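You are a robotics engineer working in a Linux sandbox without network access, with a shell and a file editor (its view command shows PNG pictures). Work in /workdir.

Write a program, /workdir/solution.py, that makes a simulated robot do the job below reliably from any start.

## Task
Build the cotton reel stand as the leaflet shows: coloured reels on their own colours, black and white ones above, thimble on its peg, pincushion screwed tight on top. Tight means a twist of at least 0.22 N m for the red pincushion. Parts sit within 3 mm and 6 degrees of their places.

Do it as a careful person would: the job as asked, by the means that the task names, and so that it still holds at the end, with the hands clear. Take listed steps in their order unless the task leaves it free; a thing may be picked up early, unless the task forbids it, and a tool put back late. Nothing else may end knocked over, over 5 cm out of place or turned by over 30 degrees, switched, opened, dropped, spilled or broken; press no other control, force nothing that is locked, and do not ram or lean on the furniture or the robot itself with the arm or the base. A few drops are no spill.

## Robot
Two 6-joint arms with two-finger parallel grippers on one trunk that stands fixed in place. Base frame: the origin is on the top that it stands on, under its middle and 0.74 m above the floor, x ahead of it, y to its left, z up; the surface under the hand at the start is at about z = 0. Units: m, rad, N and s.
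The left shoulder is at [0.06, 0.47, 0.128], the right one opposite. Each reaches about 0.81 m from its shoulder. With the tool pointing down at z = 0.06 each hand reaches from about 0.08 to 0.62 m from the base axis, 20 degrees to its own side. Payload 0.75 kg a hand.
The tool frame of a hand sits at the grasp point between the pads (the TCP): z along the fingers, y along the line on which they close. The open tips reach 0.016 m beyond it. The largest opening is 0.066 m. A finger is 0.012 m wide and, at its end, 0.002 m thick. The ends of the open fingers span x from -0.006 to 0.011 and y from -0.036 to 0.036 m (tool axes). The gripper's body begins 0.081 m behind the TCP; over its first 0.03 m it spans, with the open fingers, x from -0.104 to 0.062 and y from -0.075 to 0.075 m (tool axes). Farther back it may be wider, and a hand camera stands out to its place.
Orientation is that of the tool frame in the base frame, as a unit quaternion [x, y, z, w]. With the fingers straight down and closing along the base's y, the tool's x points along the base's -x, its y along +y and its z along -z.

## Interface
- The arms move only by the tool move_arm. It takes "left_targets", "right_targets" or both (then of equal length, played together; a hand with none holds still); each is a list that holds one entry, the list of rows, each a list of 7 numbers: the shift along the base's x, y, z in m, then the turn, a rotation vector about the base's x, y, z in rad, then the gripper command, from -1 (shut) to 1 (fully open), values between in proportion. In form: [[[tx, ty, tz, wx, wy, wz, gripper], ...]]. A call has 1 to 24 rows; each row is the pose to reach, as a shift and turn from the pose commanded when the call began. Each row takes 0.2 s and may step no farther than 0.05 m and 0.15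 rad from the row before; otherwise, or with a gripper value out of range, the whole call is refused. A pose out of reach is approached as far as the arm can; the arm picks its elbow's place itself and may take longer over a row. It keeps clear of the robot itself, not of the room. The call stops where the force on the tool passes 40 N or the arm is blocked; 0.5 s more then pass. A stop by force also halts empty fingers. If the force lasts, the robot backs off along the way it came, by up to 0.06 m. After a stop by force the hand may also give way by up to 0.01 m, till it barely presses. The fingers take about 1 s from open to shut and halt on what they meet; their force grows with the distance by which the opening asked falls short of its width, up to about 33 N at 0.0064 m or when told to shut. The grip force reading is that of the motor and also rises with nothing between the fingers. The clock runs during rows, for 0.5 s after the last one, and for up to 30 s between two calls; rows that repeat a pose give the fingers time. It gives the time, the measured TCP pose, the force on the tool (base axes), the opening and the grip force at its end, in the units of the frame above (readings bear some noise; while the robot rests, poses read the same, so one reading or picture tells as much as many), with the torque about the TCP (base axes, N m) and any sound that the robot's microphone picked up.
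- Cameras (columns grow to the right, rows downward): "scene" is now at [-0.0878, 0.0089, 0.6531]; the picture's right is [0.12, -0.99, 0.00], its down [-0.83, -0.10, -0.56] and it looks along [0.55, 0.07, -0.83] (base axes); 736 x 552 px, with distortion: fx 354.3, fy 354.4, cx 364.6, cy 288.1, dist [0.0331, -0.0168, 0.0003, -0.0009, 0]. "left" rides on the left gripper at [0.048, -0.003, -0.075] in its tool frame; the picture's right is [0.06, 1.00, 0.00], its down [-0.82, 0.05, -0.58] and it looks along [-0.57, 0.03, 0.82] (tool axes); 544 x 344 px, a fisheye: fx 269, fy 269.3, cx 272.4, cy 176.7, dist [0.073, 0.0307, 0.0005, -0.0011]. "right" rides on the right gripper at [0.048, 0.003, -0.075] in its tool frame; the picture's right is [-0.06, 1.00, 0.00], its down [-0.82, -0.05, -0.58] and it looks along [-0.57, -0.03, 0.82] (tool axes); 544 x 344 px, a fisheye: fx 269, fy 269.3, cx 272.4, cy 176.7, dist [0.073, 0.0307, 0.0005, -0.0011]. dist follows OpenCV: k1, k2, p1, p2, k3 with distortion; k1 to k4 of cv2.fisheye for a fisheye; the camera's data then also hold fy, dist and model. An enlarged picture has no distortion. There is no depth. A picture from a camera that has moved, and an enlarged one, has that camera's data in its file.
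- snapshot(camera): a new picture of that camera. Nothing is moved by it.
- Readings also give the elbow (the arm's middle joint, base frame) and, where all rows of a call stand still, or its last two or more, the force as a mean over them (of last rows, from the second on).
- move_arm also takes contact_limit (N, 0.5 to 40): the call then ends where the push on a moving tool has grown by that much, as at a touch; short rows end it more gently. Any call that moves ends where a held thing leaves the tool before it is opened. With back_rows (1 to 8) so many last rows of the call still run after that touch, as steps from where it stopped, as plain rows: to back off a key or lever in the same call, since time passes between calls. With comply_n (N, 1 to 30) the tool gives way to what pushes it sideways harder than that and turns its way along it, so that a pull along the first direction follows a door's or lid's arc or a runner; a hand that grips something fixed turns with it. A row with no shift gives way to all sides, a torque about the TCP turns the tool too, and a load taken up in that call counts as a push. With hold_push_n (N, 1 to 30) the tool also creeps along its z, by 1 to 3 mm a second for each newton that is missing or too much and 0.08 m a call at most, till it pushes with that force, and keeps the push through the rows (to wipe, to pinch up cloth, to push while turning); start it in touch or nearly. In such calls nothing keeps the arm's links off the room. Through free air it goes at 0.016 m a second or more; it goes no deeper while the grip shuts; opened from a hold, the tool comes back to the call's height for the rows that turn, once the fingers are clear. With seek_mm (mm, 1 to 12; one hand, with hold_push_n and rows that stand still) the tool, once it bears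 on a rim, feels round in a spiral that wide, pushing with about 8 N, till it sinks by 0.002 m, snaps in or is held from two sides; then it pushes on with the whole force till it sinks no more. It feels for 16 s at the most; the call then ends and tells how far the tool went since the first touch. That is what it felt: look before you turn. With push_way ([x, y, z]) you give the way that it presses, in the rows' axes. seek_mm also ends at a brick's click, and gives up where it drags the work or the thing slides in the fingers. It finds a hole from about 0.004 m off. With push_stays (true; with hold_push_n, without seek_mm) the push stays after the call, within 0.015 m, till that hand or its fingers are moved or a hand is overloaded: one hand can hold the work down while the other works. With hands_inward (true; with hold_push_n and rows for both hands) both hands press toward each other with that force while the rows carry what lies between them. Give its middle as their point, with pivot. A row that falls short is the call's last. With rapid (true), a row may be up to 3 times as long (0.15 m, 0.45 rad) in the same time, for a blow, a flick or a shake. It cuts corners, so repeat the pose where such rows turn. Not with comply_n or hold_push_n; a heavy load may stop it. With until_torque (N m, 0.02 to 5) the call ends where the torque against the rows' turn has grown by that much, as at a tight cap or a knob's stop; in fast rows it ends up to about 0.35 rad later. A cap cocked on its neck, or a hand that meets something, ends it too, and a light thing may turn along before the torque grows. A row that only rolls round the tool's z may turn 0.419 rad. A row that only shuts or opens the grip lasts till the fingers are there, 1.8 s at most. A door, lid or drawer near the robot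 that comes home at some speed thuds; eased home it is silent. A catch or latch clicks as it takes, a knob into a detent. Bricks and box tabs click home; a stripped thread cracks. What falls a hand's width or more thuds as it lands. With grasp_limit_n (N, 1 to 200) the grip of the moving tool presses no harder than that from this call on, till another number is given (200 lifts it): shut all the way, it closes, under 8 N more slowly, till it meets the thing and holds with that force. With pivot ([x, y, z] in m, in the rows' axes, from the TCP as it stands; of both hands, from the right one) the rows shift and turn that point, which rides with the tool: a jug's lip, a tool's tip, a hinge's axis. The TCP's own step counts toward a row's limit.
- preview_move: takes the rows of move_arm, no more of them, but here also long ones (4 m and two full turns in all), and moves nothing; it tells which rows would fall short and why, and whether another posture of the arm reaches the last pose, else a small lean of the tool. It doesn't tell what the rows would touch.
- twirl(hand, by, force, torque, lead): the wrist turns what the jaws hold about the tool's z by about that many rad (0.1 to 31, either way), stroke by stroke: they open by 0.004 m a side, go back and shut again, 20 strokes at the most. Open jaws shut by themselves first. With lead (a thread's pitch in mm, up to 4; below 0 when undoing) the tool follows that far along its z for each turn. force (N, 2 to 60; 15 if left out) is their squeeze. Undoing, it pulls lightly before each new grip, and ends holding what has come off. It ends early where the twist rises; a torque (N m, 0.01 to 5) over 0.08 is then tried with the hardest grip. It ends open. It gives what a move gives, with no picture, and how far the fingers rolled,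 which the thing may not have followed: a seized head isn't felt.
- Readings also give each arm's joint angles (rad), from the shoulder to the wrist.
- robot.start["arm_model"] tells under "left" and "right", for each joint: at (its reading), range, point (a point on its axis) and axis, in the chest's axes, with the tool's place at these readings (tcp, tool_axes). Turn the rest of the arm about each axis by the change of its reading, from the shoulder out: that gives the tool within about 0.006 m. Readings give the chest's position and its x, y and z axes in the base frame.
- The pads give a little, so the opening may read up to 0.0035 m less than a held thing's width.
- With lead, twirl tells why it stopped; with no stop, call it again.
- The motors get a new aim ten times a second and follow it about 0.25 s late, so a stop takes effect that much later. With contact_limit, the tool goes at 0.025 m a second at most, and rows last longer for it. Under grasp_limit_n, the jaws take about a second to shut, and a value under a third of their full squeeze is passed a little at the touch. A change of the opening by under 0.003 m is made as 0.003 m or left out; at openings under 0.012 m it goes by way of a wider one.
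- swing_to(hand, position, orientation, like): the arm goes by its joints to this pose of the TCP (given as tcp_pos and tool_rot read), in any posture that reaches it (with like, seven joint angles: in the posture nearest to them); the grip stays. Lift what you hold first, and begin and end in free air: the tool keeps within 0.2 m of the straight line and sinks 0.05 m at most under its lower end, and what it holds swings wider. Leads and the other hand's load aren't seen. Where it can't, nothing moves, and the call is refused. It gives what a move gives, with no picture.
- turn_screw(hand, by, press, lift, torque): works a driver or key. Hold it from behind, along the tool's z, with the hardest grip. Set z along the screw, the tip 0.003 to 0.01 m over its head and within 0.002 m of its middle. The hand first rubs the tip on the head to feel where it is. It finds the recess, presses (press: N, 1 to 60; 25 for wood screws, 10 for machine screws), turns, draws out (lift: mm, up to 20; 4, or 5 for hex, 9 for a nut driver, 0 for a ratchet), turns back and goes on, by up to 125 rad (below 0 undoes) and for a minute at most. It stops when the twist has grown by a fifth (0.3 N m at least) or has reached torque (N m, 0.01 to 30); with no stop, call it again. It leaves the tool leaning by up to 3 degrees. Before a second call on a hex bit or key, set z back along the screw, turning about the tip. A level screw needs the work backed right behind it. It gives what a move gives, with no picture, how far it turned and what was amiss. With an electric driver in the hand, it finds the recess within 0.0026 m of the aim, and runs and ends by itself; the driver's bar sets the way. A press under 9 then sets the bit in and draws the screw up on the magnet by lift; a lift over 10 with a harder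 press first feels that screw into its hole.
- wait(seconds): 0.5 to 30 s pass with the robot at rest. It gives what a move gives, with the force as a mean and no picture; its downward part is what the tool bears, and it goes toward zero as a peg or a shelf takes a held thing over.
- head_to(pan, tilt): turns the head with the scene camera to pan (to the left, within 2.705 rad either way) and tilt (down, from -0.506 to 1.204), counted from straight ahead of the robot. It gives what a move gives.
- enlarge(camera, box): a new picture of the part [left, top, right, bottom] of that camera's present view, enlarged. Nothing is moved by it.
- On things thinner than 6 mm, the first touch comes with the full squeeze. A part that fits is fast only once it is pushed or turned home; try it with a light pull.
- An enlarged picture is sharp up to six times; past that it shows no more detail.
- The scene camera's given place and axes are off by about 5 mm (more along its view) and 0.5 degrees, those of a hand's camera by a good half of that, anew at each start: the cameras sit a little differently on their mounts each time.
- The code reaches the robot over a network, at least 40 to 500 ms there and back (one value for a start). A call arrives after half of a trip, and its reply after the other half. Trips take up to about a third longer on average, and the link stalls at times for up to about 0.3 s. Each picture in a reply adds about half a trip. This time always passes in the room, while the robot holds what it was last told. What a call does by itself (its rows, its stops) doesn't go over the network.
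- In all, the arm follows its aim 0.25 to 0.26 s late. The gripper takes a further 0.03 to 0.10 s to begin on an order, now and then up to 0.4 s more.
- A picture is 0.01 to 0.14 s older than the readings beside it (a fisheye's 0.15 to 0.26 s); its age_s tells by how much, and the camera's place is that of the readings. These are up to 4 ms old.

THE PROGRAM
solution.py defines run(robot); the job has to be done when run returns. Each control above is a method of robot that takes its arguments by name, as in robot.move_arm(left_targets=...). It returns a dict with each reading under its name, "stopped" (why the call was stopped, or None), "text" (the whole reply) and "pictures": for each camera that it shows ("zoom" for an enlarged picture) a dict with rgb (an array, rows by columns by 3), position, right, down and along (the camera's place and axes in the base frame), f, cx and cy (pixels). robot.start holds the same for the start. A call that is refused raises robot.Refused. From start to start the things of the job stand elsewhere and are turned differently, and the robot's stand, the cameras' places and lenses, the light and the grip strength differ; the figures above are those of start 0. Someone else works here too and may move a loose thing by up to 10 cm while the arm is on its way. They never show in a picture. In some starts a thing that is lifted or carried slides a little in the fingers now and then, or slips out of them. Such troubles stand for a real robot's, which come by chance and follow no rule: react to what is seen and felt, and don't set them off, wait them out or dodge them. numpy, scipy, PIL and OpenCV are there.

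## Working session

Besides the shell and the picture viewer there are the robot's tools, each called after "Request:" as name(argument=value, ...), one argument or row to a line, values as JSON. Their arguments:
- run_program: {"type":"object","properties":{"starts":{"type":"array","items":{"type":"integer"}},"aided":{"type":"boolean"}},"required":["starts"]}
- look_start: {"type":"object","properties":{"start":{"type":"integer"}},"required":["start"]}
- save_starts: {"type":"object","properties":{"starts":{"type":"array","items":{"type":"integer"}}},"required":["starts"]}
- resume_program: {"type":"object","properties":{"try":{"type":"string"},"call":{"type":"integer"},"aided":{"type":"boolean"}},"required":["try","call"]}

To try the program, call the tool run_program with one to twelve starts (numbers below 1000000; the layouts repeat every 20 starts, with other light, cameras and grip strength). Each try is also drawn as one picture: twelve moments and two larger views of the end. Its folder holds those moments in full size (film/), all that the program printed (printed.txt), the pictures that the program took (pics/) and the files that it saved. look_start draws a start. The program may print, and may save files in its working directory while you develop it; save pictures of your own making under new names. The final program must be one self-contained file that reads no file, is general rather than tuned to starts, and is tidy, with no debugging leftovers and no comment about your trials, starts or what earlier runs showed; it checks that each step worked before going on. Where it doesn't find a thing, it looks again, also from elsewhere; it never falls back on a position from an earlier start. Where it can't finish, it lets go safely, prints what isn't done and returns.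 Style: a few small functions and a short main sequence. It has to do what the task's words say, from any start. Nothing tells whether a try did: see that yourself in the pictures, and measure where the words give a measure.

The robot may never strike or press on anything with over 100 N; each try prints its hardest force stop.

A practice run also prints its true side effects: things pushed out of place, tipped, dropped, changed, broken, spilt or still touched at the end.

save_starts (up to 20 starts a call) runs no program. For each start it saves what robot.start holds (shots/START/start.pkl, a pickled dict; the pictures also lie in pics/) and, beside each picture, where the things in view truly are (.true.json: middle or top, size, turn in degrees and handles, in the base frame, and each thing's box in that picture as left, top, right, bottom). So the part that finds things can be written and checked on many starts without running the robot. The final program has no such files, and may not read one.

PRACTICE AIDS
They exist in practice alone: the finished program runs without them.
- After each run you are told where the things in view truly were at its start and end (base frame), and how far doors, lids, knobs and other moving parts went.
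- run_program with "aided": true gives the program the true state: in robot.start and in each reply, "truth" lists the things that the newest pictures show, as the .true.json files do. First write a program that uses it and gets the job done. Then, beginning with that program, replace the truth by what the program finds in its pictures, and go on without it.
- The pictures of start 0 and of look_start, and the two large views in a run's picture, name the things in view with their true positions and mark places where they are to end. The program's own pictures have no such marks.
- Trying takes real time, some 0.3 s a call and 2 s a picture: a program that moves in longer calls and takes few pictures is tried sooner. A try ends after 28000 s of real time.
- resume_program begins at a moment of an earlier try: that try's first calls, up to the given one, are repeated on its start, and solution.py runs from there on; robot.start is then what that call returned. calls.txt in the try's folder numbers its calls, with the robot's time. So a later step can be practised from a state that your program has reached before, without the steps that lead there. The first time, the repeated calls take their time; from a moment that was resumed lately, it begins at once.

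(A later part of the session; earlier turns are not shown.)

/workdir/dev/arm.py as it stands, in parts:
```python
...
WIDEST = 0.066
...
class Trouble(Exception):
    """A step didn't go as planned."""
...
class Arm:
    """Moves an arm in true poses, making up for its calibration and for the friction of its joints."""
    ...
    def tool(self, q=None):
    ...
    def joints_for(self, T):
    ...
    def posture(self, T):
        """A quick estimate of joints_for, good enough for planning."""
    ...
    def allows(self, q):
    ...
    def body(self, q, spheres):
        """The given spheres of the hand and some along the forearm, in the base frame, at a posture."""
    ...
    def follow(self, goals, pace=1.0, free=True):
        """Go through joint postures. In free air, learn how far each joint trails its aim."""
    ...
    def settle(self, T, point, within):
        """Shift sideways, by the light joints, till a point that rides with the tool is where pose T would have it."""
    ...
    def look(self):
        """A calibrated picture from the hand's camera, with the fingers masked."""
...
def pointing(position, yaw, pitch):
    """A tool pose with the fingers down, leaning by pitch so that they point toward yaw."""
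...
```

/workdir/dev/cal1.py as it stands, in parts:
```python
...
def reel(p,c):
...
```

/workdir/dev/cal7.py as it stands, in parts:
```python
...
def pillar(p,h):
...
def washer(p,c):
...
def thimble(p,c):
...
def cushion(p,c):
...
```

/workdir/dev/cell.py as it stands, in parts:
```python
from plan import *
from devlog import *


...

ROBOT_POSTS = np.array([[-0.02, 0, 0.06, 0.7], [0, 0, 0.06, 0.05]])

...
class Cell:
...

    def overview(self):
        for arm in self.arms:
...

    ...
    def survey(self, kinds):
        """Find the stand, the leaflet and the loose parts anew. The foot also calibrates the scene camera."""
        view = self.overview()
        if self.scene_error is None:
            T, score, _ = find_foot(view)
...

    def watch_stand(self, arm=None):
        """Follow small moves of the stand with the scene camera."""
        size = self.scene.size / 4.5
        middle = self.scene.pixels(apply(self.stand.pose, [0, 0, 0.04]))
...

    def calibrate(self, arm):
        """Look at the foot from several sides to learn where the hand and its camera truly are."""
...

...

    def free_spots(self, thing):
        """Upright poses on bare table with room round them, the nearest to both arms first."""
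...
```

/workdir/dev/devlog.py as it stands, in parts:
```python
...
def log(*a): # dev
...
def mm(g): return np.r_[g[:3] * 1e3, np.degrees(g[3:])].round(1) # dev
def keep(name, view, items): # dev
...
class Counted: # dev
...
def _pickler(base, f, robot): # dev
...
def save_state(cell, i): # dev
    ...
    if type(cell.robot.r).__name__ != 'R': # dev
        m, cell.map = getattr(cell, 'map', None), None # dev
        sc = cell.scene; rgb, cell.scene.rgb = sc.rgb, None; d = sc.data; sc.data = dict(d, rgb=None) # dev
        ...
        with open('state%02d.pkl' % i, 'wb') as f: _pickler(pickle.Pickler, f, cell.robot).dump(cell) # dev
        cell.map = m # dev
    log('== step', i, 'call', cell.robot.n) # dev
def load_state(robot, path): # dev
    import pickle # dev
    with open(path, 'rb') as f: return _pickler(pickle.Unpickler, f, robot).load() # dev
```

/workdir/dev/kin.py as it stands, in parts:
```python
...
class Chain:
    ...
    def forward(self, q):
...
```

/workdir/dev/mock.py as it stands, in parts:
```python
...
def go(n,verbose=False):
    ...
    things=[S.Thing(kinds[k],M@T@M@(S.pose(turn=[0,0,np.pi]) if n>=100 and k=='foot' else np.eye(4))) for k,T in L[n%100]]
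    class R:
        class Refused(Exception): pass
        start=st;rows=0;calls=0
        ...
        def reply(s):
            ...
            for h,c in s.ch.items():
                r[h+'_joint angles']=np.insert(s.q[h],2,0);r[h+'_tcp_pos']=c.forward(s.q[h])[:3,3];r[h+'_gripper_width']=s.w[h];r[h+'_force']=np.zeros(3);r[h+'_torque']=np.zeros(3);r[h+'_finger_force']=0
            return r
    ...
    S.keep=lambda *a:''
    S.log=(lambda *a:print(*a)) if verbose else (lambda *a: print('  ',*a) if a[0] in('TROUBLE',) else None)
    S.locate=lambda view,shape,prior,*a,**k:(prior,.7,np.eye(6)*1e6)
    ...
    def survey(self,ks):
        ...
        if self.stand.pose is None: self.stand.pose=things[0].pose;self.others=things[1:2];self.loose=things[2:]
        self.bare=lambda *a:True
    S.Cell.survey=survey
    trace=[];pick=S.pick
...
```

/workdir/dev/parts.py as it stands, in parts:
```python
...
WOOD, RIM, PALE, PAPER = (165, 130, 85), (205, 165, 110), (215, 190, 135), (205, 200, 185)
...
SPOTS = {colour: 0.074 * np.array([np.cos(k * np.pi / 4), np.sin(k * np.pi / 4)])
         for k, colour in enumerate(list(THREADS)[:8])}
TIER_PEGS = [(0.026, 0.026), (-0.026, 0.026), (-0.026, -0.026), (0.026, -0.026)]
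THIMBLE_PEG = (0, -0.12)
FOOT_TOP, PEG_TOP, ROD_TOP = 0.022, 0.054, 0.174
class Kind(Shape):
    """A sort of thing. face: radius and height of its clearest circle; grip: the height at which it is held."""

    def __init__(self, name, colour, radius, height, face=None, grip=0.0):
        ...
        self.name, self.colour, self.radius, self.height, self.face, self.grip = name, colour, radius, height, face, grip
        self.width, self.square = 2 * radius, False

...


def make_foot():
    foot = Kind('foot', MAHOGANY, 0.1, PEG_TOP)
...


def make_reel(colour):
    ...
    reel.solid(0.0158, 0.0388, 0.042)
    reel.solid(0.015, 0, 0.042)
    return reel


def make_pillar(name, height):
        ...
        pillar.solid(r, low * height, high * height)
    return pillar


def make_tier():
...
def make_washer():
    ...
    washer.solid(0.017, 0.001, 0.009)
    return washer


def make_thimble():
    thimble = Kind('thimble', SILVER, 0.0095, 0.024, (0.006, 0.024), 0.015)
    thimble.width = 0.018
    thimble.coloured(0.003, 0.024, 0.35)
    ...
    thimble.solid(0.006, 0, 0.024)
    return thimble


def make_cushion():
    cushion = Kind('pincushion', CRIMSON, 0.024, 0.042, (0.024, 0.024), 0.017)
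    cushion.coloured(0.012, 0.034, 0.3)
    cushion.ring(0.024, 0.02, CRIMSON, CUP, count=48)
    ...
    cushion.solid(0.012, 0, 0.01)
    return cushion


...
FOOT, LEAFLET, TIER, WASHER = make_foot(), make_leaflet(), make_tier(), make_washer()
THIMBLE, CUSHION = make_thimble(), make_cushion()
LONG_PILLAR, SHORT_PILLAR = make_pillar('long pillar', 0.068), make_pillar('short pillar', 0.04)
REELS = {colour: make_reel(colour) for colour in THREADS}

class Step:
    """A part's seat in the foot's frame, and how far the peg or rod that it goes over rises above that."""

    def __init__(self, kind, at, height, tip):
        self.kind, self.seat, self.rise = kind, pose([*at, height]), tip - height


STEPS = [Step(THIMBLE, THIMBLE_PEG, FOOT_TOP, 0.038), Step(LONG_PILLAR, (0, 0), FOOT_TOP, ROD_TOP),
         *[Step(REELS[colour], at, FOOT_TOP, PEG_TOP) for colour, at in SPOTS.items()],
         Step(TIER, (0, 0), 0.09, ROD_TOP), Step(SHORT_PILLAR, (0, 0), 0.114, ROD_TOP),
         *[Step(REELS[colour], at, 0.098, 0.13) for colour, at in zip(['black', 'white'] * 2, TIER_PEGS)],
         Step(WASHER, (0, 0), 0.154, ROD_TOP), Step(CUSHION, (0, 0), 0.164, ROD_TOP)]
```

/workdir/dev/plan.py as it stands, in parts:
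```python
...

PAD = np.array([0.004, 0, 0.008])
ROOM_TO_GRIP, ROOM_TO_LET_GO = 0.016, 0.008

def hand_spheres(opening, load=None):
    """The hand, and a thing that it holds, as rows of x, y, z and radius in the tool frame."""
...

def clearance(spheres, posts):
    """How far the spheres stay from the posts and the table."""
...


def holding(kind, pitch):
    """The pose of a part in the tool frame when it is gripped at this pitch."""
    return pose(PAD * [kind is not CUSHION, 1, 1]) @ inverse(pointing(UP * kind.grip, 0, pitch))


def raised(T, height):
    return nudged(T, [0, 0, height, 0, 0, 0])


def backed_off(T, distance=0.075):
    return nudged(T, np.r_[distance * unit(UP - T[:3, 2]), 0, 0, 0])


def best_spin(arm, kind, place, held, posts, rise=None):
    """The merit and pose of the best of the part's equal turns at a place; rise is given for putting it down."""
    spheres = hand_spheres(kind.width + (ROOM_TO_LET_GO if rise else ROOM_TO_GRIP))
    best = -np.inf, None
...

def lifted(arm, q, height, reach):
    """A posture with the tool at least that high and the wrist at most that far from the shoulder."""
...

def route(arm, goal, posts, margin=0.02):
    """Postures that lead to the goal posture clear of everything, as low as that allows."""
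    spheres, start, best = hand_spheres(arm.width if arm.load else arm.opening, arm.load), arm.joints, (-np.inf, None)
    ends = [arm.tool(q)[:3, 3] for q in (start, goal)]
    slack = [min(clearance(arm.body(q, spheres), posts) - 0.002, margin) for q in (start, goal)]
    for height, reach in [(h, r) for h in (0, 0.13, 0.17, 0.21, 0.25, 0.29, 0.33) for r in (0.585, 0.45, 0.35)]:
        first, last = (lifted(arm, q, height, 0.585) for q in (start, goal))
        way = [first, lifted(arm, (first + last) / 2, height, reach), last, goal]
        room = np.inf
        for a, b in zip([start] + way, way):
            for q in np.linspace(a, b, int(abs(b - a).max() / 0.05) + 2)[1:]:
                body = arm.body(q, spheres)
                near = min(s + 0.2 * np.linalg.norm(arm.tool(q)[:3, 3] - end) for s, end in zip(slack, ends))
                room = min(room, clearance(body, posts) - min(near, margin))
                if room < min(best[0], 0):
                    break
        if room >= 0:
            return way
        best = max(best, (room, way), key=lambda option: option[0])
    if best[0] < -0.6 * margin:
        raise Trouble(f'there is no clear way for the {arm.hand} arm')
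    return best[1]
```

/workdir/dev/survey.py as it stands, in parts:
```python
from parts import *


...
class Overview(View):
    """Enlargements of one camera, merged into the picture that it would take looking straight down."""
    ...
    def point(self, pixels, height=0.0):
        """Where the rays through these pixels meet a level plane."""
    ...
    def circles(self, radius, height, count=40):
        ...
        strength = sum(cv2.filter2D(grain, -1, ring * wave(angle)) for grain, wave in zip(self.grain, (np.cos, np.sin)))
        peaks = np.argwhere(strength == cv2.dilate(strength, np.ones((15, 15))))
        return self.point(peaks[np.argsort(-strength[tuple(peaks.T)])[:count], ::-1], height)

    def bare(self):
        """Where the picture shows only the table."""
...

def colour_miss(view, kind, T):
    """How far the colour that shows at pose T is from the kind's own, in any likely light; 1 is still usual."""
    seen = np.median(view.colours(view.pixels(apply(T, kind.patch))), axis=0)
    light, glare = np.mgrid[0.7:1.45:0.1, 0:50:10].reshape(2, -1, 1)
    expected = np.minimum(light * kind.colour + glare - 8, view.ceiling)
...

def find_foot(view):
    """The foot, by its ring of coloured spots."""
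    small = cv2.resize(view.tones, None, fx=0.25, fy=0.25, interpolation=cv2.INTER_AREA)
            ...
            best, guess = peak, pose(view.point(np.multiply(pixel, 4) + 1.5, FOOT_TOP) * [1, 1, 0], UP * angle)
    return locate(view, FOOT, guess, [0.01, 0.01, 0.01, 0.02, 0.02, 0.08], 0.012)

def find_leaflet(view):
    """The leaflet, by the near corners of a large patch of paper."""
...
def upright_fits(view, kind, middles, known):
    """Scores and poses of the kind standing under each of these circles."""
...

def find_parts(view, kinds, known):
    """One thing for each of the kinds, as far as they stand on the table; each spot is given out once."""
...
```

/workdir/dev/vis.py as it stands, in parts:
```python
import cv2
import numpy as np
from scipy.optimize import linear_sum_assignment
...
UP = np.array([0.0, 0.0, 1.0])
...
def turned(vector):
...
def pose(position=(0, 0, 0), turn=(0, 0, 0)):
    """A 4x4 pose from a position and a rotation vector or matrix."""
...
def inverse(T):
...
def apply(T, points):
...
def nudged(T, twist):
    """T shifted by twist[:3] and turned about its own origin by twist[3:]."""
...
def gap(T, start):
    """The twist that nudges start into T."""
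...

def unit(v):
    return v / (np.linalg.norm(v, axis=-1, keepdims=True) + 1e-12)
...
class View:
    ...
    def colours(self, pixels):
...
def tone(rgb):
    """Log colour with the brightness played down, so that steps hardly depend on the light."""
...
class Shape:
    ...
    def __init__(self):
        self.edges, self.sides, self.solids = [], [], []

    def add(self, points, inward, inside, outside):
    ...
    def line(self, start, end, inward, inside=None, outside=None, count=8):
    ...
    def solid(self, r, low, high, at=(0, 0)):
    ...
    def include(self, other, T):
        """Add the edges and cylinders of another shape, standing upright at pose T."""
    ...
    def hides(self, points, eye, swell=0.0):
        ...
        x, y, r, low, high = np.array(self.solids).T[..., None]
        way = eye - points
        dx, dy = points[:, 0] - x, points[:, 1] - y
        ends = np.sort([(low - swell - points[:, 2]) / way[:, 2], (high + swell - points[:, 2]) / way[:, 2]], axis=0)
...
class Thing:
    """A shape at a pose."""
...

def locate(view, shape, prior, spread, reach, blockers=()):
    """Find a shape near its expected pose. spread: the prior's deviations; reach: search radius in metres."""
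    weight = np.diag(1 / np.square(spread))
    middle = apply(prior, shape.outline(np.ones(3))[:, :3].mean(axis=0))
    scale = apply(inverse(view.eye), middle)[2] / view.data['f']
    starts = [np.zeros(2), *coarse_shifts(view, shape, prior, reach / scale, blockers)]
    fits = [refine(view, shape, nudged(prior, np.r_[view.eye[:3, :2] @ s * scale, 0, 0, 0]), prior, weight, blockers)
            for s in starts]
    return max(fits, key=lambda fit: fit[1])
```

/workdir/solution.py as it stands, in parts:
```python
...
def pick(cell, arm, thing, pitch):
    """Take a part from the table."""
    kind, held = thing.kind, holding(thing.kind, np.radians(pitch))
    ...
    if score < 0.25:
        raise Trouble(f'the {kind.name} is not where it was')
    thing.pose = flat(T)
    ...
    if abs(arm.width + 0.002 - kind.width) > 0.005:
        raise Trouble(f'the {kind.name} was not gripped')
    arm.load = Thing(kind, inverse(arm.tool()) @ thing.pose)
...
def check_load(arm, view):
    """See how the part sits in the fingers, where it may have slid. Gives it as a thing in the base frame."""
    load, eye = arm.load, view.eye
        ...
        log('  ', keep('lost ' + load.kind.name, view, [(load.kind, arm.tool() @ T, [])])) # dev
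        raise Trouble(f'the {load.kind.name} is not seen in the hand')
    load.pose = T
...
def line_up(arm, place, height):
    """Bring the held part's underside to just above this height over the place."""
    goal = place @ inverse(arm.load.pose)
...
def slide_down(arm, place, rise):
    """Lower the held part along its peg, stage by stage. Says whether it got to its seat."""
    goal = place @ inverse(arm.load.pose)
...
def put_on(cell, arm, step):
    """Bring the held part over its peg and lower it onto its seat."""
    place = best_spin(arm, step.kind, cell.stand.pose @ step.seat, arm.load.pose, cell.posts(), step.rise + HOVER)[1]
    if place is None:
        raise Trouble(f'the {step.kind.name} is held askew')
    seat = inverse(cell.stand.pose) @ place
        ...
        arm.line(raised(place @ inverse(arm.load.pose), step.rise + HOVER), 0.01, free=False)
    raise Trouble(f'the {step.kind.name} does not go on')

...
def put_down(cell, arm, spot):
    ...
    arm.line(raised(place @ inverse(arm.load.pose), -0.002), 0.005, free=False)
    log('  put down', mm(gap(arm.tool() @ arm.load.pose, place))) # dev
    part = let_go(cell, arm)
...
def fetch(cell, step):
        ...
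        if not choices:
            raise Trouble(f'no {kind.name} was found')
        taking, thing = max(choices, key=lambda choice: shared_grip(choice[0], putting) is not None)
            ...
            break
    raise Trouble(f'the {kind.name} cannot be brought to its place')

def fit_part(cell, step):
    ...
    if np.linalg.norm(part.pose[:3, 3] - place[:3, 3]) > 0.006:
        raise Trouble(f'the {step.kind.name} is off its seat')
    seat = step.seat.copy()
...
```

```bash
cd /workdir && cat > dev/ed.py <<'EOF'
def sub(p,a,b,n=1):
    p='/workdir/dev/'+p;s=open(p).read();assert s.count(a)>=1,(p,a);open(p,'w').write(s.replace(a,b) if n==0 else s.replace(a,b,n))
def cut(p,a,b,new):
    """replace from the start of a up to (not including) b; b=None: to the end"""
    p='/workdir/dev/'+p;s=open(p).read();i=s.index(a);j=s.index(b,i+1) if b else len(s);open(p,'w').write(s[:i]+new+s[j:])
EOF
cd dev && python3 - <<'EOF'
from ed import *
sub('vis.py',"        way = eye - points\n","        way = eye - points + 1e-9\n")
cut('vis.py',"def locate(",None,'''def locate(view, shape, prior, spread, reach, blockers=()):
    """Find a shape near its expected pose. spread: the prior's deviations; reach: search radius in metres."""
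    weight = np.diag(1 / np.square(spread))
    middle = apply(prior, shape.outline(np.ones(3))[:, :3].mean(axis=0))
    scale = apply(inverse(view.eye), middle)[2] / view.data['f']
    shifts = [np.zeros(2), *coarse_shifts(view, shape, prior, reach / scale, blockers)]
    yaws = [0, -spread[5], spread[5]] if shape.square else [0]
    starts = [nudged(prior, np.r_[view.eye[:3, :2] @ shift * scale, 0, 0, yaw]) for shift in shifts for yaw in yaws]
    return max((refine(view, shape, T, prior, weight, blockers) for T in starts), key=lambda fit: fit[1])
''')
sub('vis.py',"        self.edges, self.sides, self.solids = [], [], []\n","        self.edges, self.sides, self.solids, self.square = [], [], [], False\n")
sub('vis.py',"def unit(v):",'''def raised(T, height):
    return pose(UP * height) @ T


def flat(T, height=None):
    """The nearest upright pose."""
    yaw = np.arctan2(T[1, 0] - T[0, 1], T[0, 0] + T[1, 1])
    return pose([*T[:2, 3], T[2, 3] if height is None else height], UP * yaw)


def unit(v):''')
cut('parts.py',"        self.width, self.square = 2 * radius, False","def make_foot",'''        self.width, self.flips, self.rests = 2 * radius, False, [pose()]

    def coloured(self, r, z, spread):
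        """Say where its colour shows best and how much that varies."""
        angle = np.arange(12) * np.pi / 6
        self.patch, self.colour_spread = np.c_[r * np.cos(angle), r * np.sin(angle), np.full(12, z)], spread

    def topples(self, flips):
        """Say that it can lie on its side, and whether its two ends are alike."""
        self.flips = flips
        self.rests.append(pose([-self.height / 2, 0, self.width / 2], [0, np.pi / 2, 0]))

    def turns(self):
        """The turns that leave it as it is."""
        spins = [pose(turn=UP * spin) for spin in np.radians(range(0, 360, 90 if self.square else 15))]
        return spins + [pose(UP * self.height, [0, np.pi, 0]) @ spin for spin in spins if self.flips]

    def outline(self, eye):
        if not self.flips or eye[2] > self.height / 2:
            return super().outline(eye)
        rows = super().outline(eye * [1, 1, -1] + UP * self.height) * ([1, 1, -1] * 3 + [1, 1, 1])
        rows[:, 2] += self.height
        return rows


''')
sub('parts.py',"    reel.solid(0.015, 0, 0.042)\n","    reel.solid(0.015, 0, 0.042)\n    reel.solid(0.0158, 0, 0.0032)\n    reel.topples(flips=True)\n")
sub('parts.py',"    return pillar\n","    pillar.topples(flips=True)\n    return pillar\n")
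sub('parts.py',"    return washer\n","    washer.topples(flips=True)\n    return washer\n")
sub('parts.py',"    return thimble\n","    thimble.topples(flips=False)\n    return thimble\n")
sub('parts.py',"    return cushion\n","    cushion.topples(flips=False)\n    return cushion\n")
cut('parts.py',"class Step:",None,'''class Step:
    """A part's seat on the foot or tier, and how far the peg or rod that it goes over rises above that."""

    def __init__(self, kind, at, height, tip, base=FOOT):
        self.kind, self.seat, self.rise, self.base = kind, pose([*at, height]), tip - height, base


STEPS = [Step(THIMBLE, THIMBLE_PEG, FOOT_TOP, 0.038), Step(LONG_PILLAR, (0, 0), FOOT_TOP, ROD_TOP),
         *[Step(REELS[colour], at, FOOT_TOP, PEG_TOP) for colour, at in SPOTS.items()],
         Step(TIER, (0, 0), 0.09, ROD_TOP), Step(SHORT_PILLAR, (0, 0), 0.114, ROD_TOP),
         *[Step(REELS[colour], at, 0.008, 0.04, TIER) for colour, at in zip(['black', 'white'] * 2, TIER_PEGS)],
         Step(WASHER, (0, 0), 0.154, ROD_TOP), Step(CUSHION, (0, 0), 0.164, ROD_TOP)]
''')

# ---- survey
cut('survey.py',"    def bare(self):","def colour_miss",'''    def changes(self, before, count=40):
        """The pixels where something other than the table shows that didn't before, the clearest first."""
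        new = np.minimum(*(np.linalg.norm(self.tones - other, axis=2) for other in (before.tones, tone(WOOD))))
        return strongest(cv2.GaussianBlur(np.minimum(new, 0.3), (0, 0), 9), count)


def strongest(picture, count):
    peaks = np.argwhere(picture == cv2.dilate(picture, np.ones((15, 15))))
    return peaks[np.argsort(-picture[tuple(peaks.T)])[:count], ::-1]


''')
cut('survey.py',"        peaks = np.argwhere(strength ==","\n    def changes","        return self.point(strongest(strength, count), height)\n")
sub('survey.py',"    seen = np.median(view.colours(view.pixels(apply(T, kind.patch))), axis=0)\n    light, glare = np.mgrid[0.7:1.45:0.1,","""    standing = T[2, 2] > 0.9
    patch = kind.patch if standing else np.outer(np.linspace(0.35, 0.65, 9) * kind.height, UP)
    seen = np.median(view.colours(view.pixels(apply(T, patch))), axis=0)
    light, glare = np.mgrid[0.7 if standing else 0.5:1.45:0.1,""")
sub('survey.py','def find_foot(view):\n    """The foot, by its ring of coloured spots."""','def find_foot(view, shape):\n    """The foot with whatever is on it, by its ring of colours."""')
sub('survey.py',"return locate(view, FOOT, guess, [0.01, 0.01, 0.01, 0.02, 0.02, 0.08], 0.012)","return locate(view, shape, guess, [0.02, 0.02, 0.01, 0.02, 0.02, 0.08], 0.03)")
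cut('survey.py',"def find_parts(",None,'''def lying_fits(view, kind, pixels):
    """Scores and poses of the kind lying at each of these pixels."""
    for rest in kind.rests[1:]:
        for middle in view.point(pixels, rest[2, 3]):
            for yaw in np.radians(range(0, 180 if kind.flips else 360, 20)):
                guess = pose(middle * [1, 1, 0], UP * yaw) @ rest
                T, score, _ = locate(view, kind, guess, [0.01, 0.01, 0.001, 0.02, 0.02, 0.2], 0.012)
                yield score * np.exp(-0.15 * colour_miss(view, kind, T) ** 2), T


def share_out(view, kinds, fits):
    """The best score and thing for each of the kinds, where each spot of the picture is given out once."""
    spots, scores, poses = [], np.zeros((len(kinds), 2000)), {}
    for row, kind in enumerate(kinds):
        for score, T in fits[kind]:
            if score > 0.2:
                spots.append(view.pixels(apply(T, UP * kind.height / 2)))
                column = np.argmax(np.linalg.norm(np.array(spots) - spots[-1], axis=1) < 20) % 2000
                if score > scores[row, column]:
                    scores[row, column], poses[row, column] = score, T
    return [(scores[pair], Thing(kinds[pair[0]], poses[pair])) for pair in zip(*linear_sum_assignment(-scores)) if pair in poses]


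def find_parts(view, kinds, known, before=None):
    """One thing for each of the kinds, as far as they show. Toppled ones are looked for where the picture has changed."""
    circles = {face: view.circles(*face) for face in {kind.face for kind in kinds}}
    fits = {kind: list(upright_fits(view, kind, circles[kind.face], known)) for kind in set(kinds)}
    sure = [thing for score, thing in share_out(view, kinds, fits) if score > 0.42]
    doubted = {kind for kind in kinds if kinds.count(kind) > sum(thing.kind is kind for thing in sure)}
    if before and doubted:
        pixels = view.changes(before)
        taken = np.any([thing.hides(view.point(pixels), view) for thing in known + sure], axis=0)
        for kind in doubted:
            fits[kind] += lying_fits(view, kind, pixels[~taken][:len(doubted) + 3])
    found = share_out(view, kinds, fits)
    log('found', *['%s%s %.2f' % (t.kind.name[:3], '' if t.pose[2, 2] > .9 else '(LYING)', s) for s, t in found]) # dev
    return [thing for _, thing in found]
''')

# ---- plan
cut('plan.py',"def raised(T, height):","def backed_off","")
cut('plan.py',"def best_spin(","def lifted",'''def best_turn(arm, kind, place, held, posts, rise=None):
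    """The merit and pose of the best of the part's equal turns at a place; rise is given for putting it down."""
    spheres = hand_spheres(kind.width + (ROOM_TO_LET_GO if rise else ROOM_TO_GRIP))
    best, back = (-np.inf, None), inverse(held)
    for part in place @ kind.turns:
        T = part @ back
        if T[2, 2] > -0.55 or abs(T[2, 1]) > 0.14:
            continue
        postures = [arm.posture(there) for there in (T, raised(T, rise) if rise else backed_off(T))]
        if all(map(arm.allows, postures)) and abs(postures[1] - postures[0]).max() < 1.2:
            room = min(clearance(arm.body(q, spheres), posts) for q in postures)
            q = postures[0]
            merit = min(room, 0.007) + 0.1 * min(room, 0.025) - 0.0015 * abs(q[3]) - 0.001 * abs(q[5])
            merit -= 0.006 * max(0.9 - postures[1][2], 0)
            if room > 0.002 and merit > best[0]:
                best = merit, part
    return best


def grips(arms, kind, place, posts, pitches, rise=None):
    """The merits of all arms and pitches with which a part can be taken from, or put on, a place."""
    options = {(arm, pitch): best_turn(arm, kind, place, holding(kind, np.radians(pitch)), posts, rise)[0]
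               for arm in arms for pitch in pitches}
    return {key: merit - 0.0001 * abs(key[1] - pitches[0]) for key, merit in options.items() if merit > -np.inf}


''')
cut('plan.py',"def route(",None,'''def route(arm, goal, posts, margin=0.02):
    """Postures that lead to the goal posture clear of everything, as low as that allows."""
    spheres, start = arm.spheres(), arm.joints
    ends = [(arm.chain.forward(q)[:3, 3], clearance(arm.body(q, spheres), posts) - 0.002) for q in (start, goal)]

    def spare(way, least):
        """The share of the wanted clearance that a way keeps, which is less near tight ends."""
        share = 1
        for a, b in zip([start, *way], [*way, goal]):
            for q in np.linspace(a, b, int(abs(b - a).max() / 0.04) + 2)[1:]:
                at = arm.chain.forward(q)[:3, 3]
                wanted = min(margin, *(room + 0.2 * np.linalg.norm(at - end) for end, room in ends))
                share = min(share, 1 + (clearance(arm.body(q, spheres), posts) - wanted) / max(wanted, 0.004))
                if share <= least:
                    return share
        return share

    plain = [np.array([lifted(arm, q, height, limit) for q, limit in ((start, 0.585), ((start + goal) / 2, reach), (goal, 0.585))])
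             for height in (0, 0.13, 0.17, 0.21, 0.25, 0.29, 0.33) for reach in (0.585, 0.45, 0.35)]
    best, share, chance = None, -np.inf, np.random.default_rng(0)
    for turn in range(400):
        way = plain[turn] if turn < len(plain) else np.clip(best + chance.normal(0, 0.2, (3, 6)) * (chance.random((3, 6)) < 0.3), arm.low, arm.high)
        found = spare(way, share)
        if found > share:
            best, share = way, found
        if share > 0.9:
            break
    if turn >= len(plain): log(' route', turn, share) # dev
    if share < 0.3:
        raise Trouble(f'there is no clear way for the {arm.hand} arm')
    return [*best, goal]
''')
sub('plan.py',"spheres, start = arm.spheres(), arm.joints","spheres, start = spheres_of(arm), arm.joints")
sub('plan.py',"def clearance(","def spheres_of(arm):\n    return hand_spheres(arm.width if arm.load else arm.opening, arm.load)\n\n\ndef clearance(")
sub('parts.py','''    def turns(self):
        """The turns that leave it as it is."""''','''    @cached_property
    def turns(self):
        """The turns that leave it as it is."""''')
sub('vis.py',"import cv2\n","from functools import cached_property\n\nimport cv2\n")
sub('survey.py',"from parts import *","from parts import *\nfrom devlog import *")
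sub('cell.py',"from devlog import *\n","")
EOF
python3 - <<'EOF'
from ed import *
cut('cell.py',"ROBOT_POSTS =","    def overview",'''ROBOT_POSTS = np.array([[-0.02, 0, 0.045, 0.7], [0, 0, 0.06, 0.05]])


class Cell:
    """The robot and the things before it: the stand as far as it is built, the loose parts and the rest."""

    def __init__(self, robot):
        self.robot, self.arms = robot, [Arm(robot, hand) for hand in ('left', 'right')]
        self.stand, self.loose, self.others = Thing(make_foot(), None), [], []
        self.bases = {FOOT: self.stand}
        self.scene, self.scene_error, self.first_view = None, None, None

    def things(self, without=None):
        return [thing for thing in [*self.bases.values(), *self.loose, *self.others] if thing is not without]

    def posts(self, without=None):
        bases = [[*arm.chain.shoulder[:2], r, top] for arm in self.arms for r, top in ((0.115, 0.02), (0.07, 0.17))]
        return np.vstack([ROBOT_POSTS, bases, *[thing.posts() for thing in self.things(without)]])

    def seat(self, step):
        return self.bases[step.base].pose @ step.seat

    def add(self, step, T):
        """Take note of a part that has been put on. The tier can turn a little on the rod, so it is kept apart."""
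        if step.kind is TIER:
            spin = round(gap(T, self.stand.pose)[5] / (np.pi / 2)) * np.pi / 2
            self.bases[TIER] = Thing(make_tier(), nudged(self.seat(step), np.r_[0, 0, 0, UP * (gap(T, self.stand.pose)[5] - spin)]))
        else:
            self.bases[step.base].kind.include(step.kind, step.seat)

    def move_stand(self, T):
        shift = flat(T, 0) @ inverse(self.stand.pose)
        for base in self.bases.values():
            base.pose = shift @ base.pose

    def withdraw(self, arm):
        """Rise straight up till the hand and what it holds are clear of the things round them."""
        start, spheres, posts, height = arm.tool(), spheres_of(arm), self.posts(), 0
        while clearance(arm.body(arm.posture(raised(start, height)), spheres), posts) < 0.012:
            if height > 0.2 or not arm.allows(arm.posture(raised(start, height + 0.01))):
                break
            height += 0.01
        if height:
            arm.line(raised(start, height + 0.004), 0.012, free=arm.load is None)

    def travel(self, arm, T, margin=0.02):
        """Bring a hand to a pose, after parking the other one."""
        for other in self.arms:
            if other is not arm and not other.parked:
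                self.park(other)
        arm.parked = False
        way = route(arm, arm.joints_for(T), self.posts(), margin)
        arm.follow(way[:-1] + [0.9 * way[-1] + 0.1 * way[-2], way[-1]], pace=0.6 if arm.load else 1)

    def park(self, arm):
        goal = arm.joints_for(pointing([0.3, arm.chain.shoulder[1], 0.28], 0, 0.25))
        known = self.stand.pose is not None
        arm.follow(route(arm, goal, self.posts()) if known else [lifted(arm, arm.joints, 0.26, 0.57), goal])
        arm.parked = True

''')
cut('cell.py',"        if self.scene_error is None:","    def watch_stand",'''        if self.first_view is None:
            T, score, _ = find_foot(view, FOOT)
            if score < 0.4:
                raise Trouble('the foot was not found')
            self.stand.pose, self.first_view = flat(T, 0), view
            self.scene_error = self.stand.pose @ inverse(T)
        view.eye = self.scene_error @ view.read
        above = [base for base in self.bases.values() if base is not self.stand]
        spread = [0.01, 0.01, 1e-4, 1e-4, 1e-4, 0.1]
        fits = [locate(view, self.stand.kind, flat(T, 0), spread, 0.02, above) for T in (self.stand.pose, find_foot(view, self.stand.kind)[0])]
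        T, score, _ = max(fits, key=lambda fit: fit[1])
        log('survey foot', [round(f[1], 2) for f in fits], mm(gap(T, self.stand.pose))) # dev
        if score < 0.25:
            raise Trouble('the stand was not found')
        self.move_stand(T)
        self.others = find_leaflet(view)
        self.loose = find_parts(view, kinds, [*self.bases.values(), *self.others], view is not self.first_view and self.first_view)
        log('survey', len(self.loose), 'of', len(kinds), keep('map', view, [(t.kind, t.pose, []) for t in self.things()])) # dev

''')
cut('cell.py',"    def watch_stand","        size = self","    def watch_stand(self, arm):\n        \"\"\"Follow small moves of the stand with the scene camera.\"\"\"\n")
cut('cell.py',"        if arm:\n","    def calibrate",'''        body = arm.body(arm.joints, spheres_of(arm))
        for part in (body[:-8], np.r_[body[5:6], body[-8:]]):
            corners = part[:, None, :3] + (part[:, None, 3:] + 0.002) * np.r_[np.eye(3), -np.eye(3)] * 1.2
            view.covers.append(cv2.convexHull(view.pixels(corners.reshape(-1, 3)).astype(np.float32))[:, 0])
        spread = [0.005, 0.005, 1e-4, 1e-4, 1e-4, 0.05]
        T, score, _ = locate(view, self.stand.kind, self.stand.pose, spread, 0.012, self.things(self.stand))
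        log(' watch', score, mm(gap(T, self.stand.pose)), keep('watch', view, [(self.stand.kind, T, self.things(self.stand))])) # dev
        if score < 0.25:
            raise Trouble('the stand is not where it was')
        self.move_stand(T)

''')
cut('cell.py',"    def free_spots",None,'''    def free_rests(self, kind, without=None):
        """Poses in which a part could rest on the table with room round it, those nearest to both arms first."""
        grid, posts, spots = np.mgrid[0.1:0.47:0.02, -0.34:0.35:0.02].reshape(2, -1).T, self.posts(without), []
        room = (np.linalg.norm(grid[:, None] - posts[:, :2], axis=2) - posts[:, 2]).min(axis=1) - max(kind.radius, kind.height / 2)
        reach = np.max([np.linalg.norm(grid - arm.chain.shoulder[:2], axis=1) for arm in self.arms], axis=0)
        for i in np.argsort(np.maximum(reach, 0.52) - 2 * np.minimum(room, 0.07)):
            if room[i] > 0.02 and len(spots) < 12 and all(np.linalg.norm(grid[i] - spot) > 0.05 for spot in spots):
                spots.append(grid[i])
        return [pose([*spot, 0], UP * yaw) @ rest for rest in kind.rests for spot in spots
                for yaw in np.radians(range(0, 360, 30) if rest[2, 2] < 0.9 else [0, 30, 60] if kind.square else [0])]
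''')
sub('devlog.py',"m, cell.map = getattr(cell, 'map', None), None # dev","m = cell.first_view; cell.first_view = None # dev\n        if i == 0: pickle.dump(dict(m.data), open('first.pkl', 'wb')) # dev")
sub('devlog.py',"cell.map = m # dev","cell.first_view = m # dev")
sub('devlog.py',"    with open(path, 'rb') as f: return _pickler(pickle.Unpickler, f, robot).load() # dev","""    with open(path, 'rb') as f: cell = _pickler(pickle.Unpickler, f, robot).load() # dev
    import os # dev
    d = pickle.load(open(os.path.dirname(path) + '/first.pkl', 'rb')); cell.first_view = Overview([d]) # dev
    return cell # dev""")
EOF
cat > job.py <<'EOF'
from cell import *


# ---------------------------------------------------------------- handling the parts

HOVER, SQUEEZE = 0.015, 25
PITCHES = [20, 10, 0, 28, 36, 44, 50, -15, -36, -44, 70, 90, -90, 135, -135]


def pick(cell, arm, thing, pitch):
    """Take a part from the table."""
    kind, held = thing.kind, holding(thing.kind, np.radians(pitch))
    place = best_turn(arm, kind, thing.pose, held, cell.posts())[1]
    arm.opening = min(kind.width + ROOM_TO_GRIP, WIDEST)
    cell.travel(arm, backed_off(place @ inverse(held)))
    view = arm.look()
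    spread = [0.005, 0.005, 0.001, 0.005, 0.005, 0.05 if kind.square else 1e-4 if place[2, 2] > 0.9 else 0.15]
    thing.pose, score, _ = locate(view, kind, place, spread, 0.012, cell.things(thing))
    log('pick', kind.name, arm.hand, pitch, score, mm(gap(thing.pose, place)), keep('pick ' + kind.name, view, [(kind, thing.pose, cell.things(thing))])) # dev
    if score < 0.25:
        raise Trouble(f'the {kind.name} is not where it was')
    goal = thing.pose @ inverse(held)
    for distance in (0.02, 0.006, 0):
        arm.line(backed_off(goal, distance))
    arm.settle(goal, PAD, 0.0015)
    log('  at', mm(gap(arm.tool(), goal))) # dev
    arm.grip(0, grasp_limit_n=SQUEEZE)
    log('  width', arm.width * 1e3, arm.reply[arm.hand + '_finger_force']) # dev
    if abs(arm.width + 0.002 - kind.width) > 0.005:
        raise Trouble(f'the {kind.name} was not gripped')
    arm.load = Thing(kind, inverse(arm.tool()) @ thing.pose)
    arm.load.pose[1, 3] -= apply(arm.load.pose, UP * kind.grip)[1]
    cell.loose.remove(thing)
    arm.line(backed_off(goal))


def check_load(arm, view):
    """See how the part sits in the fingers, where it may have slid. Gives it as a thing in the base frame."""
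    load, eye = arm.load, view.eye
    view.eye = inverse(arm.tool()) @ eye
    firm = locate(view, load.kind, load.pose, [0.0015, 0.001, 0.0015, 0.02, 0.03, 0.02], 0.003)
    slid = locate(view, load.kind, load.pose, [0.008, 0.001, 0.008, 0.03, 0.2, 0.03], 0.015)
    T, score, _ = slid if slid[1] > firm[1] + 0.08 else firm
    log('  load', firm[1], slid[1], mm(gap(T, load.pose)), 'w', arm.width * 1e3) # dev
    view.eye = eye
    if score < 0.2:
        log('  ', keep('lost ' + load.kind.name, view, [(load.kind, arm.tool() @ T, [])])) # dev
        raise Trouble(f'the {load.kind.name} is not seen in the hand')
    load.pose = T
    return Thing(load.kind, arm.tool() @ T)


def aim_at(cell, arm, step):
    """The step's seat as it lies from the hand, found in one picture with the held part."""
    cell.watch_stand(arm)
    view, base = arm.look(), cell.bases[step.base]
    blockers = [check_load(arm, view), *cell.things(base)]
    spread = [0.001, 0.001, 0.0007, 0.003, 0.003, 0.07 if step.base is TIER else 0.01]
    T, score, _ = locate(view, base.kind, base.pose, spread, 0.002, blockers)
    log('  stand', score, mm(gap(T @ step.seat, cell.seat(step))), keep('put ' + step.kind.name, view, [(step.kind, blockers[0].pose, []), (base.kind, T, blockers)])) # dev
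    if score < 0.25:
        return cell.seat(step)
    if step.base is TIER:
        base.pose = nudged(base.pose, gap(T, base.pose) * [0, 0, 0, 0, 0, 1])
    return flat(T @ step.seat)


def height_over(arm, place):
    return (arm.tool() @ arm.load.pose)[2, 3] - place[2, 3]


def line_up(arm, place, height):
    """Bring the held part's underside to just above this height over the place."""
    goal = place @ inverse(arm.load.pose)
    for more in (0.009, 0.004):
        arm.line(raised(goal, height + more))
    arm.settle(raised(goal, height), arm.load.pose[:3, 3], 0.0007)
    log('  over', mm(gap(arm.tool() @ arm.load.pose, raised(place, height)))) # dev


def slide_down(arm, place, rise):
    """Lower the held part along its peg, stage by stage. Says whether it got to its seat."""
    goal = place @ inverse(arm.load.pose)
    for height in np.linspace(rise, -0.001, int(rise / 0.024) + 2)[1:]:
        arm.line(raised(goal, height), 0.005, free=False)
        log('  down', mm(gap(arm.tool() @ arm.load.pose, raised(place, height))), np.array(arm.reply[arm.hand + '_force'])) # dev
        if height_over(arm, place) > height + 0.01:
            return False
    if height_over(arm, place) > 0.0015:
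        arm.line(raised(goal, -0.003 - height_over(arm, place)), 0.005, free=False)
    check_load(arm, arm.look())
    log('  seat', mm(gap(arm.tool() @ arm.load.pose, place))) # dev
    return height_over(arm, place) < 0.004


def put_on(cell, arm, step):
    """Bring the held part over its peg and lower it onto its seat."""
    place = best_turn(arm, step.kind, cell.seat(step), arm.load.pose, cell.posts(), step.rise + HOVER)[1]
    if place is None:
        raise Trouble(f'the {step.kind.name} is held askew')
    turn = inverse(cell.seat(step)) @ place
    cell.travel(arm, raised(place @ inverse(arm.load.pose), step.rise + HOVER))
    for attempt in range(6):
        place = aim_at(cell, arm, step) @ turn
        feel = pose(turned(UP * 2.4 * attempt)[0] * 0.0012 * (attempt > 1))
        line_up(arm, feel @ place, step.rise)
        if step.kind is CUSHION or slide_down(arm, feel @ place, step.rise):
            return place
        arm.line(raised(place @ inverse(arm.load.pose), step.rise + HOVER), 0.01, free=False)
    raise Trouble(f'the {step.kind.name} does not go on')


def let_go(cell, arm, place):
    """Open the fingers as far as there is room and lift them off the part. Gives the pose in which it stays."""
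    kind = arm.load.kind
    openings = [min(kind.width + more, WIDEST) for more in (0.024, 0.018, 0.013, ROOM_TO_LET_GO)]
    arm.load = None
    arm.grip(next((w for w in openings if clearance(arm.body(arm.joints, hand_spheres(w)), cell.posts()) > 0.003), openings[-1]))
    arm.line(raised(arm.tool(), 0.035), 0.01)
    view = arm.look()
    spread = [0.003, 0.003, 0.0015, 0.01, 0.01, 0.05 if kind.square or place[2, 2] < 0.9 else 1e-3]
    T, score, _ = locate(view, kind, place, spread, 0.005, cell.things())
    log('  check', score, mm(gap(T, place)), 'open', arm.opening * 1e3, keep('check ' + kind.name, view, [(kind, T, cell.things())])) # dev
    if score < 0.2:
        raise Trouble(f'the {kind.name} did not stay')
    return T


def put_down(cell, arm, rests):
    """Put the held part on the table, in the first of these poses that the hand can bring it to."""
    kind = arm.load.kind
    places = (best_turn(arm, kind, rest, arm.load.pose, cell.posts(), 0.05)[1] for rest in rests)
    place = next((place for place in places if place is not None), None)
    if place is None:
        raise Trouble(f'there is no room to put the {kind.name} down')
    cell.travel(arm, raised(place @ inverse(arm.load.pose), 0.03))
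    check_load(arm, arm.look())
    line_up(arm, place, 0.002)
    arm.line(raised(place @ inverse(arm.load.pose), -0.002), 0.005, free=False)
    log('  put down', mm(gap(arm.tool() @ arm.load.pose, place))) # dev
    cell.loose.append(Thing(kind, nudged(place, gap(let_go(cell, arm, place), place) * [1, 1, 0, 0, 0, 1])))
    cell.withdraw(arm)


def next_move(cell, step):
    """The part to take next, its grip, and where to put it down if it can't go straight to its seat."""
    kind = step.kind
    pitches = [0, 4, 8, 12, 16] if kind is CUSHION else PITCHES[:6]
    takings = {thing: grips(cell.arms, kind, thing.pose, cell.posts(), pitches + PITCHES) for thing in cell.loose if thing.kind is kind}
    if not takings:
        raise Trouble(f'no {kind.name} was found')
    ways = {grip: (merit, None) for grip, merit in grips(cell.arms, kind, cell.seat(step), cell.posts(), pitches, step.rise + HOVER).items()}
    stops = None
    for _ in range(4):
        moves = [(merits[grip] + ways[grip][0], thing, grip) for thing, merits in takings.items() for grip in merits if grip in ways]
        if moves:
            _, thing, grip = max(moves, key=lambda move: move[0])
            return thing, grip, ways[grip][1]
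        stops = stops or [(rest, grips(cell.arms, kind, rest, cell.posts(), pitches + PITCHES)) for rest in cell.free_rests(kind)]
        further = [(merits[grip] + merits[onward] + ways[onward][0], grip, rest) for rest, merits in stops
                   for onward in merits if onward in ways for grip in merits]
        ways = {grip: (merit, rest) for merit, grip, rest in sorted(further, key=lambda way: way[0])} | ways
    raise Trouble(f'the {kind.name} cannot be brought to its place')


def fetch(cell, step):
    """Get the step's part into a hand that can put it on, by way of free spots if need be."""
    for _ in range(6):
        thing, (arm, pitch), rest = next_move(cell, step)
        pick(cell, arm, thing, pitch)
        if rest is None:
            return arm
        put_down(cell, arm, [rest])
    raise Trouble(f'the {step.kind.name} does not get into the right hand')


def fit_part(cell, step):
    arm = fetch(cell, step)
    place = put_on(cell, arm, step)
    if step.kind is CUSHION:
        return screw(cell, arm, place)
    T = let_go(cell, arm, place)
    if np.linalg.norm(T[:3, 3] - place[:3, 3]) > 0.006:
        raise Trouble(f'the {step.kind.name} is off its seat')
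    cell.add(step, T)
    cell.withdraw(arm)


def screw(cell, arm, place):
    save_state(cell, 18) # dev


def start_afresh(cell, kinds):
    """Empty the hands and look where everything is."""
    for arm in cell.arms:
        if arm.load and arm.width < arm.load.kind.width - 0.008:
            arm.load = None
        if not arm.parked:
            if not arm.load and arm.opening == 0:
                arm.grip(arm.width + ROOM_TO_GRIP)
            cell.withdraw(arm)
    held = [arm.load.kind for arm in cell.arms if arm.load]
    cell.survey([kind for i, kind in enumerate(kinds) if i or kind not in held])
    for arm in cell.arms:
        if arm.load:
            put_down(cell, arm, cell.free_rests(arm.load.kind))


def do_step(cell, index):
    """Fit one part, starting afresh whenever something goes wrong."""
    for attempt in range(4):
        try:
            if attempt:
                start_afresh(cell, [step.kind for step in STEPS[index:]])
            return fit_part(cell, STEPS[index])
        except Trouble as trouble:
            log('TROUBLE', trouble, 'call', cell.robot.n) # dev
            save_state(cell, 100 * (attempt + 1) + index) # dev
            last = trouble
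    raise last


def run(robot):
    robot = Counted(robot) # dev
    cell = Cell(robot)
    try:
        cell.survey([step.kind for step in STEPS])
        for arm in cell.arms:
            cell.calibrate(arm)
        for index in range(len(STEPS)):
            save_state(cell, index) # dev
            do_step(cell, index)
    except Trouble as trouble:
        print(trouble)
EOF
cd .. && python3 - <<'EOF'
p='/workdir/dev/mock.py';s=open(p).read()
s=s.replace("        self.bare=lambda *a:True\n","")
s=s.replace("S.log=(lambda *a:print(*a)) if verbose else (lambda *a: print('  ',*a) if a[0] in('TROUBLE',) else None)","S.log=(lambda *a:print(*a)) if verbose else (lambda *a: trace.append('[%s]'%' '.join(map(str,a))) if a[0] in('TROUBLE',' route') else None)")
s=s.replace("    class R:\n","""    if os.environ.get('LIE'):
        rng=np.random.default_rng(n)
        for t in things[2:]:
            if len(t.kind.rests)>1 and rng.random()<float(os.environ['LIE']): t.pose=S.pose([*t.pose[:2,3],0],[0,0,rng.uniform(0,7)])@t.kind.rests[1]
    class R:
""")
open(p,'w').write(s)
EOF
python3 dev/build.py job && (python3 dev/mock.py 13 0 3 & LIE=1 python3 dev/mock.py 1 2; wait) 2>&1 | cut -c1-420 | head -20
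```

```text
built 1410 lines
13 cpu 27 robot 610 calls 291 thi:l20 lon:r36 yel:l20 gre:l20 tea:r20 blu:r28 pur:r28 pin:r20 red:l20 ora:r10 tie:r10 sho:r20 bla:l20 whi:r20 bla:l20 bla:r20 whi:l20 was:l28 pin:r0
the thimble cannot be brought to its place
1 cpu 41 robot 61 calls 20 [TROUBLE the thimble cannot be brought to its place call 19] [TROUBLE the thimble cannot be brought to its place call 20] [TROUBLE the thimble cannot be brought to its place call 20] [TROUBLE the thimble cannot be brought to its place call 20]
0 cpu 37 robot 666 calls 315 thi:l20 lon:r36 yel:l28 gre:l20 gre:r20 tea:r28 blu:l20 pur:l20 pin:l20 red:l20 ora:r20 tie:r10 tie:l20 sho:r28 bla:l20 [ route 21 1] whi:l20 bla:l20 whi:r20 was:l20 pin:r10 pin:l16
3 cpu 16 robot 610 calls 284 thi:l20 lon:r28 yel:l10 gre:l44 [ route 22 1] tea:r20 blu:l20 pur:l20 pin:l20 red:l20 ora:r20 tie:r20 sho:r20 bla:l20 whi:l20 bla:l20 whi:r36 was:l20 pin:r12
2 cpu 103 robot 942 calls 424 thi:l50 thi:r20 lon:r44 yel:l70 yel:l44 [ route 21 0.9587056933697605] gre:l44 tea:r44 blu:l44 pur:l44 pin:l44 red:l44 ora:r50 ora:r20 tie:r20 sho:l70 sho:l44 bla:l44 whi:r44 bla:r50 bla:r20 whi:l50 whi:r20 was:l50 was:l44 pin:r36 pin:l8
```

```bash
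cd /workdir/dev && python3 - <<'EOF'
from ed import *
sub('parts.py',"        self.width, self.flips, self.rests = 2 * radius, False, [pose()]\n","        self.width, self.flips, self.rests, self.pad = 2 * radius, False, [pose()], np.array([0.004, 0, 0.008])\n")
sub('parts.py',"grip: the height at which it is held.\"\"\"","grip: the height at which it is held;\n    pad: where that point then lies in the tool frame.\"\"\"")
sub('parts.py',"(0.006, 0.024), 0.015)\n    thimble.width = 0.018","(0.006, 0.024), 0.0115)\n    thimble.width, thimble.pad[2] = 0.018, 0.0115")
sub('parts.py',"    cushion.coloured(","    cushion.pad[0] = 0\n    cushion.coloured(")
sub('plan.py',"pose(PAD * [kind is not CUSHION, 1, 1])","pose(kind.pad)")
sub('plan.py',"PAD = np.array([0.004, 0, 0.008])\n","")
sub('job.py',"arm.settle(goal, PAD, 0.0015)","arm.settle(goal, kind.pad, 0.0015)")
EOF
cd .. && python3 dev/build.py job && (python3 dev/mock.py 17 & LIE=1 python3 dev/mock.py 1; wait) 2>&1 | cut -c1-320 | head -20
```

```text
built 1411 lines
the thimble cannot be brought to its place
17 cpu 29 robot 60 calls 20 [TROUBLE the thimble cannot be brought to its place call 19] [TROUBLE the thimble cannot be brought to its place call 20] [TROUBLE the thimble cannot be brought to its place call 20] [TROUBLE the thimble cannot be brought to its place call 20]
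the thimble cannot be brought to its place
1 cpu 38 robot 61 calls 20 [TROUBLE the thimble cannot be brought to its place call 19] [TROUBLE the thimble cannot be brought to its place call 20] [TROUBLE the thimble cannot be brought to its place call 20] [TROUBLE the thimble cannot be brought to its place call 20]
```

```bash
cd /workdir && cat > /tmp/d1.py <<'EOF'
import sys;sys.path.insert(0,'/workdir/dev')
import mock,numpy as np
np.set_printoptions(precision=3,suppress=True,linewidth=200)
ld=mock.load
def load():
    S=ld();r=S.next_move
    def nm(cell,step):
        try: return r(cell,step)
        except S.Trouble:
            f=lambda g:{(a.hand[0],p):round(m*1e3) for (a,p),m in g.items()}
            for t in cell.loose:
                if t.kind is step.kind:
                    print(t.pose[:3,3],t.pose[:3,2],'take',f(S.grips(cell.arms,t.kind,t.pose,cell.posts(),S.PITCHES)),'free',f(S.grips(cell.arms,t.kind,t.pose,cell.posts()[:2],S.PITCHES)))
                    print(sorted((round(float(np.linalg.norm(o.pose[:2,3]-t.pose[:2,3])),3),o.kind.name) for o in cell.things(t))[:3],cell.others[0].pose[:2,3])
            print('seat',cell.seat(step)[:3,3],f(S.grips(cell.arms,step.kind,cell.seat(step),cell.posts(),S.PITCHES[:6],step.rise+.015)));sys.exit()
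    S.next_move=nm;return S
mock.load=load;mock.go(int(sys.argv[1]))
EOF
python3 /tmp/d1.py 17 2>&1 | cut -c1-400 | head -8;LIE=1 python3 /tmp/d1.py 1 2>&1 | cut -c1-400 | head -8
```

```text
[0.513 0.076 0.   ] [0. 0. 1.] take {} free {('l', 20): 9, ('l', 10): 7, ('l', 28): 9, ('l', 36): 8, ('l', 44): 4, ('l', 50): 3, ('l', -15): 3, ('l', -36): 1, ('l', -44): 0, ('r', 36): 7, ('r', 44): 6, ('r', 50): 6, ('r', -36): 0, ('r', -44): 0}
[(0.084, 'white reel'), (0.087, 'green reel'), (0.116, 'leaflet')] [ 0.5  -0.04]
seat [ 0.204 -0.023  0.022] {('l', 20): 7, ('l', 10): 7, ('l', 0): 6, ('l', 28): 7, ('l', 36): 5, ('l', 44): 2, ('r', 20): 7, ('r', 10): 7, ('r', 0): 6, ('r', 28): 7, ('r', 36): 5, ('r', 44): 2}
[0.183 0.228 0.009] [0.932 0.362 0.   ] take {} free {('l', 44): 4, ('l', 50): 4, ('l', -36): -1, ('l', -44): -2, ('l', 70): 2, ('l', 90): 1, ('l', -90): -3, ('l', 135): -7, ('l', -135): -9}
[(0.057, 'green reel'), (0.071, 'white reel'), (0.088, 'washer')] [ 0.52  -0.051]
seat [ 0.211 -0.046  0.022] {('l', 20): 8, ('l', 10): 7, ('l', 0): 6, ('l', 28): 7, ('l', 36): 6, ('l', 44): 2, ('r', 20): 7, ('r', 10): 7, ('r', 0): 6, ('r', 28): 6, ('r', 36): 4, ('r', 44): 2}
```

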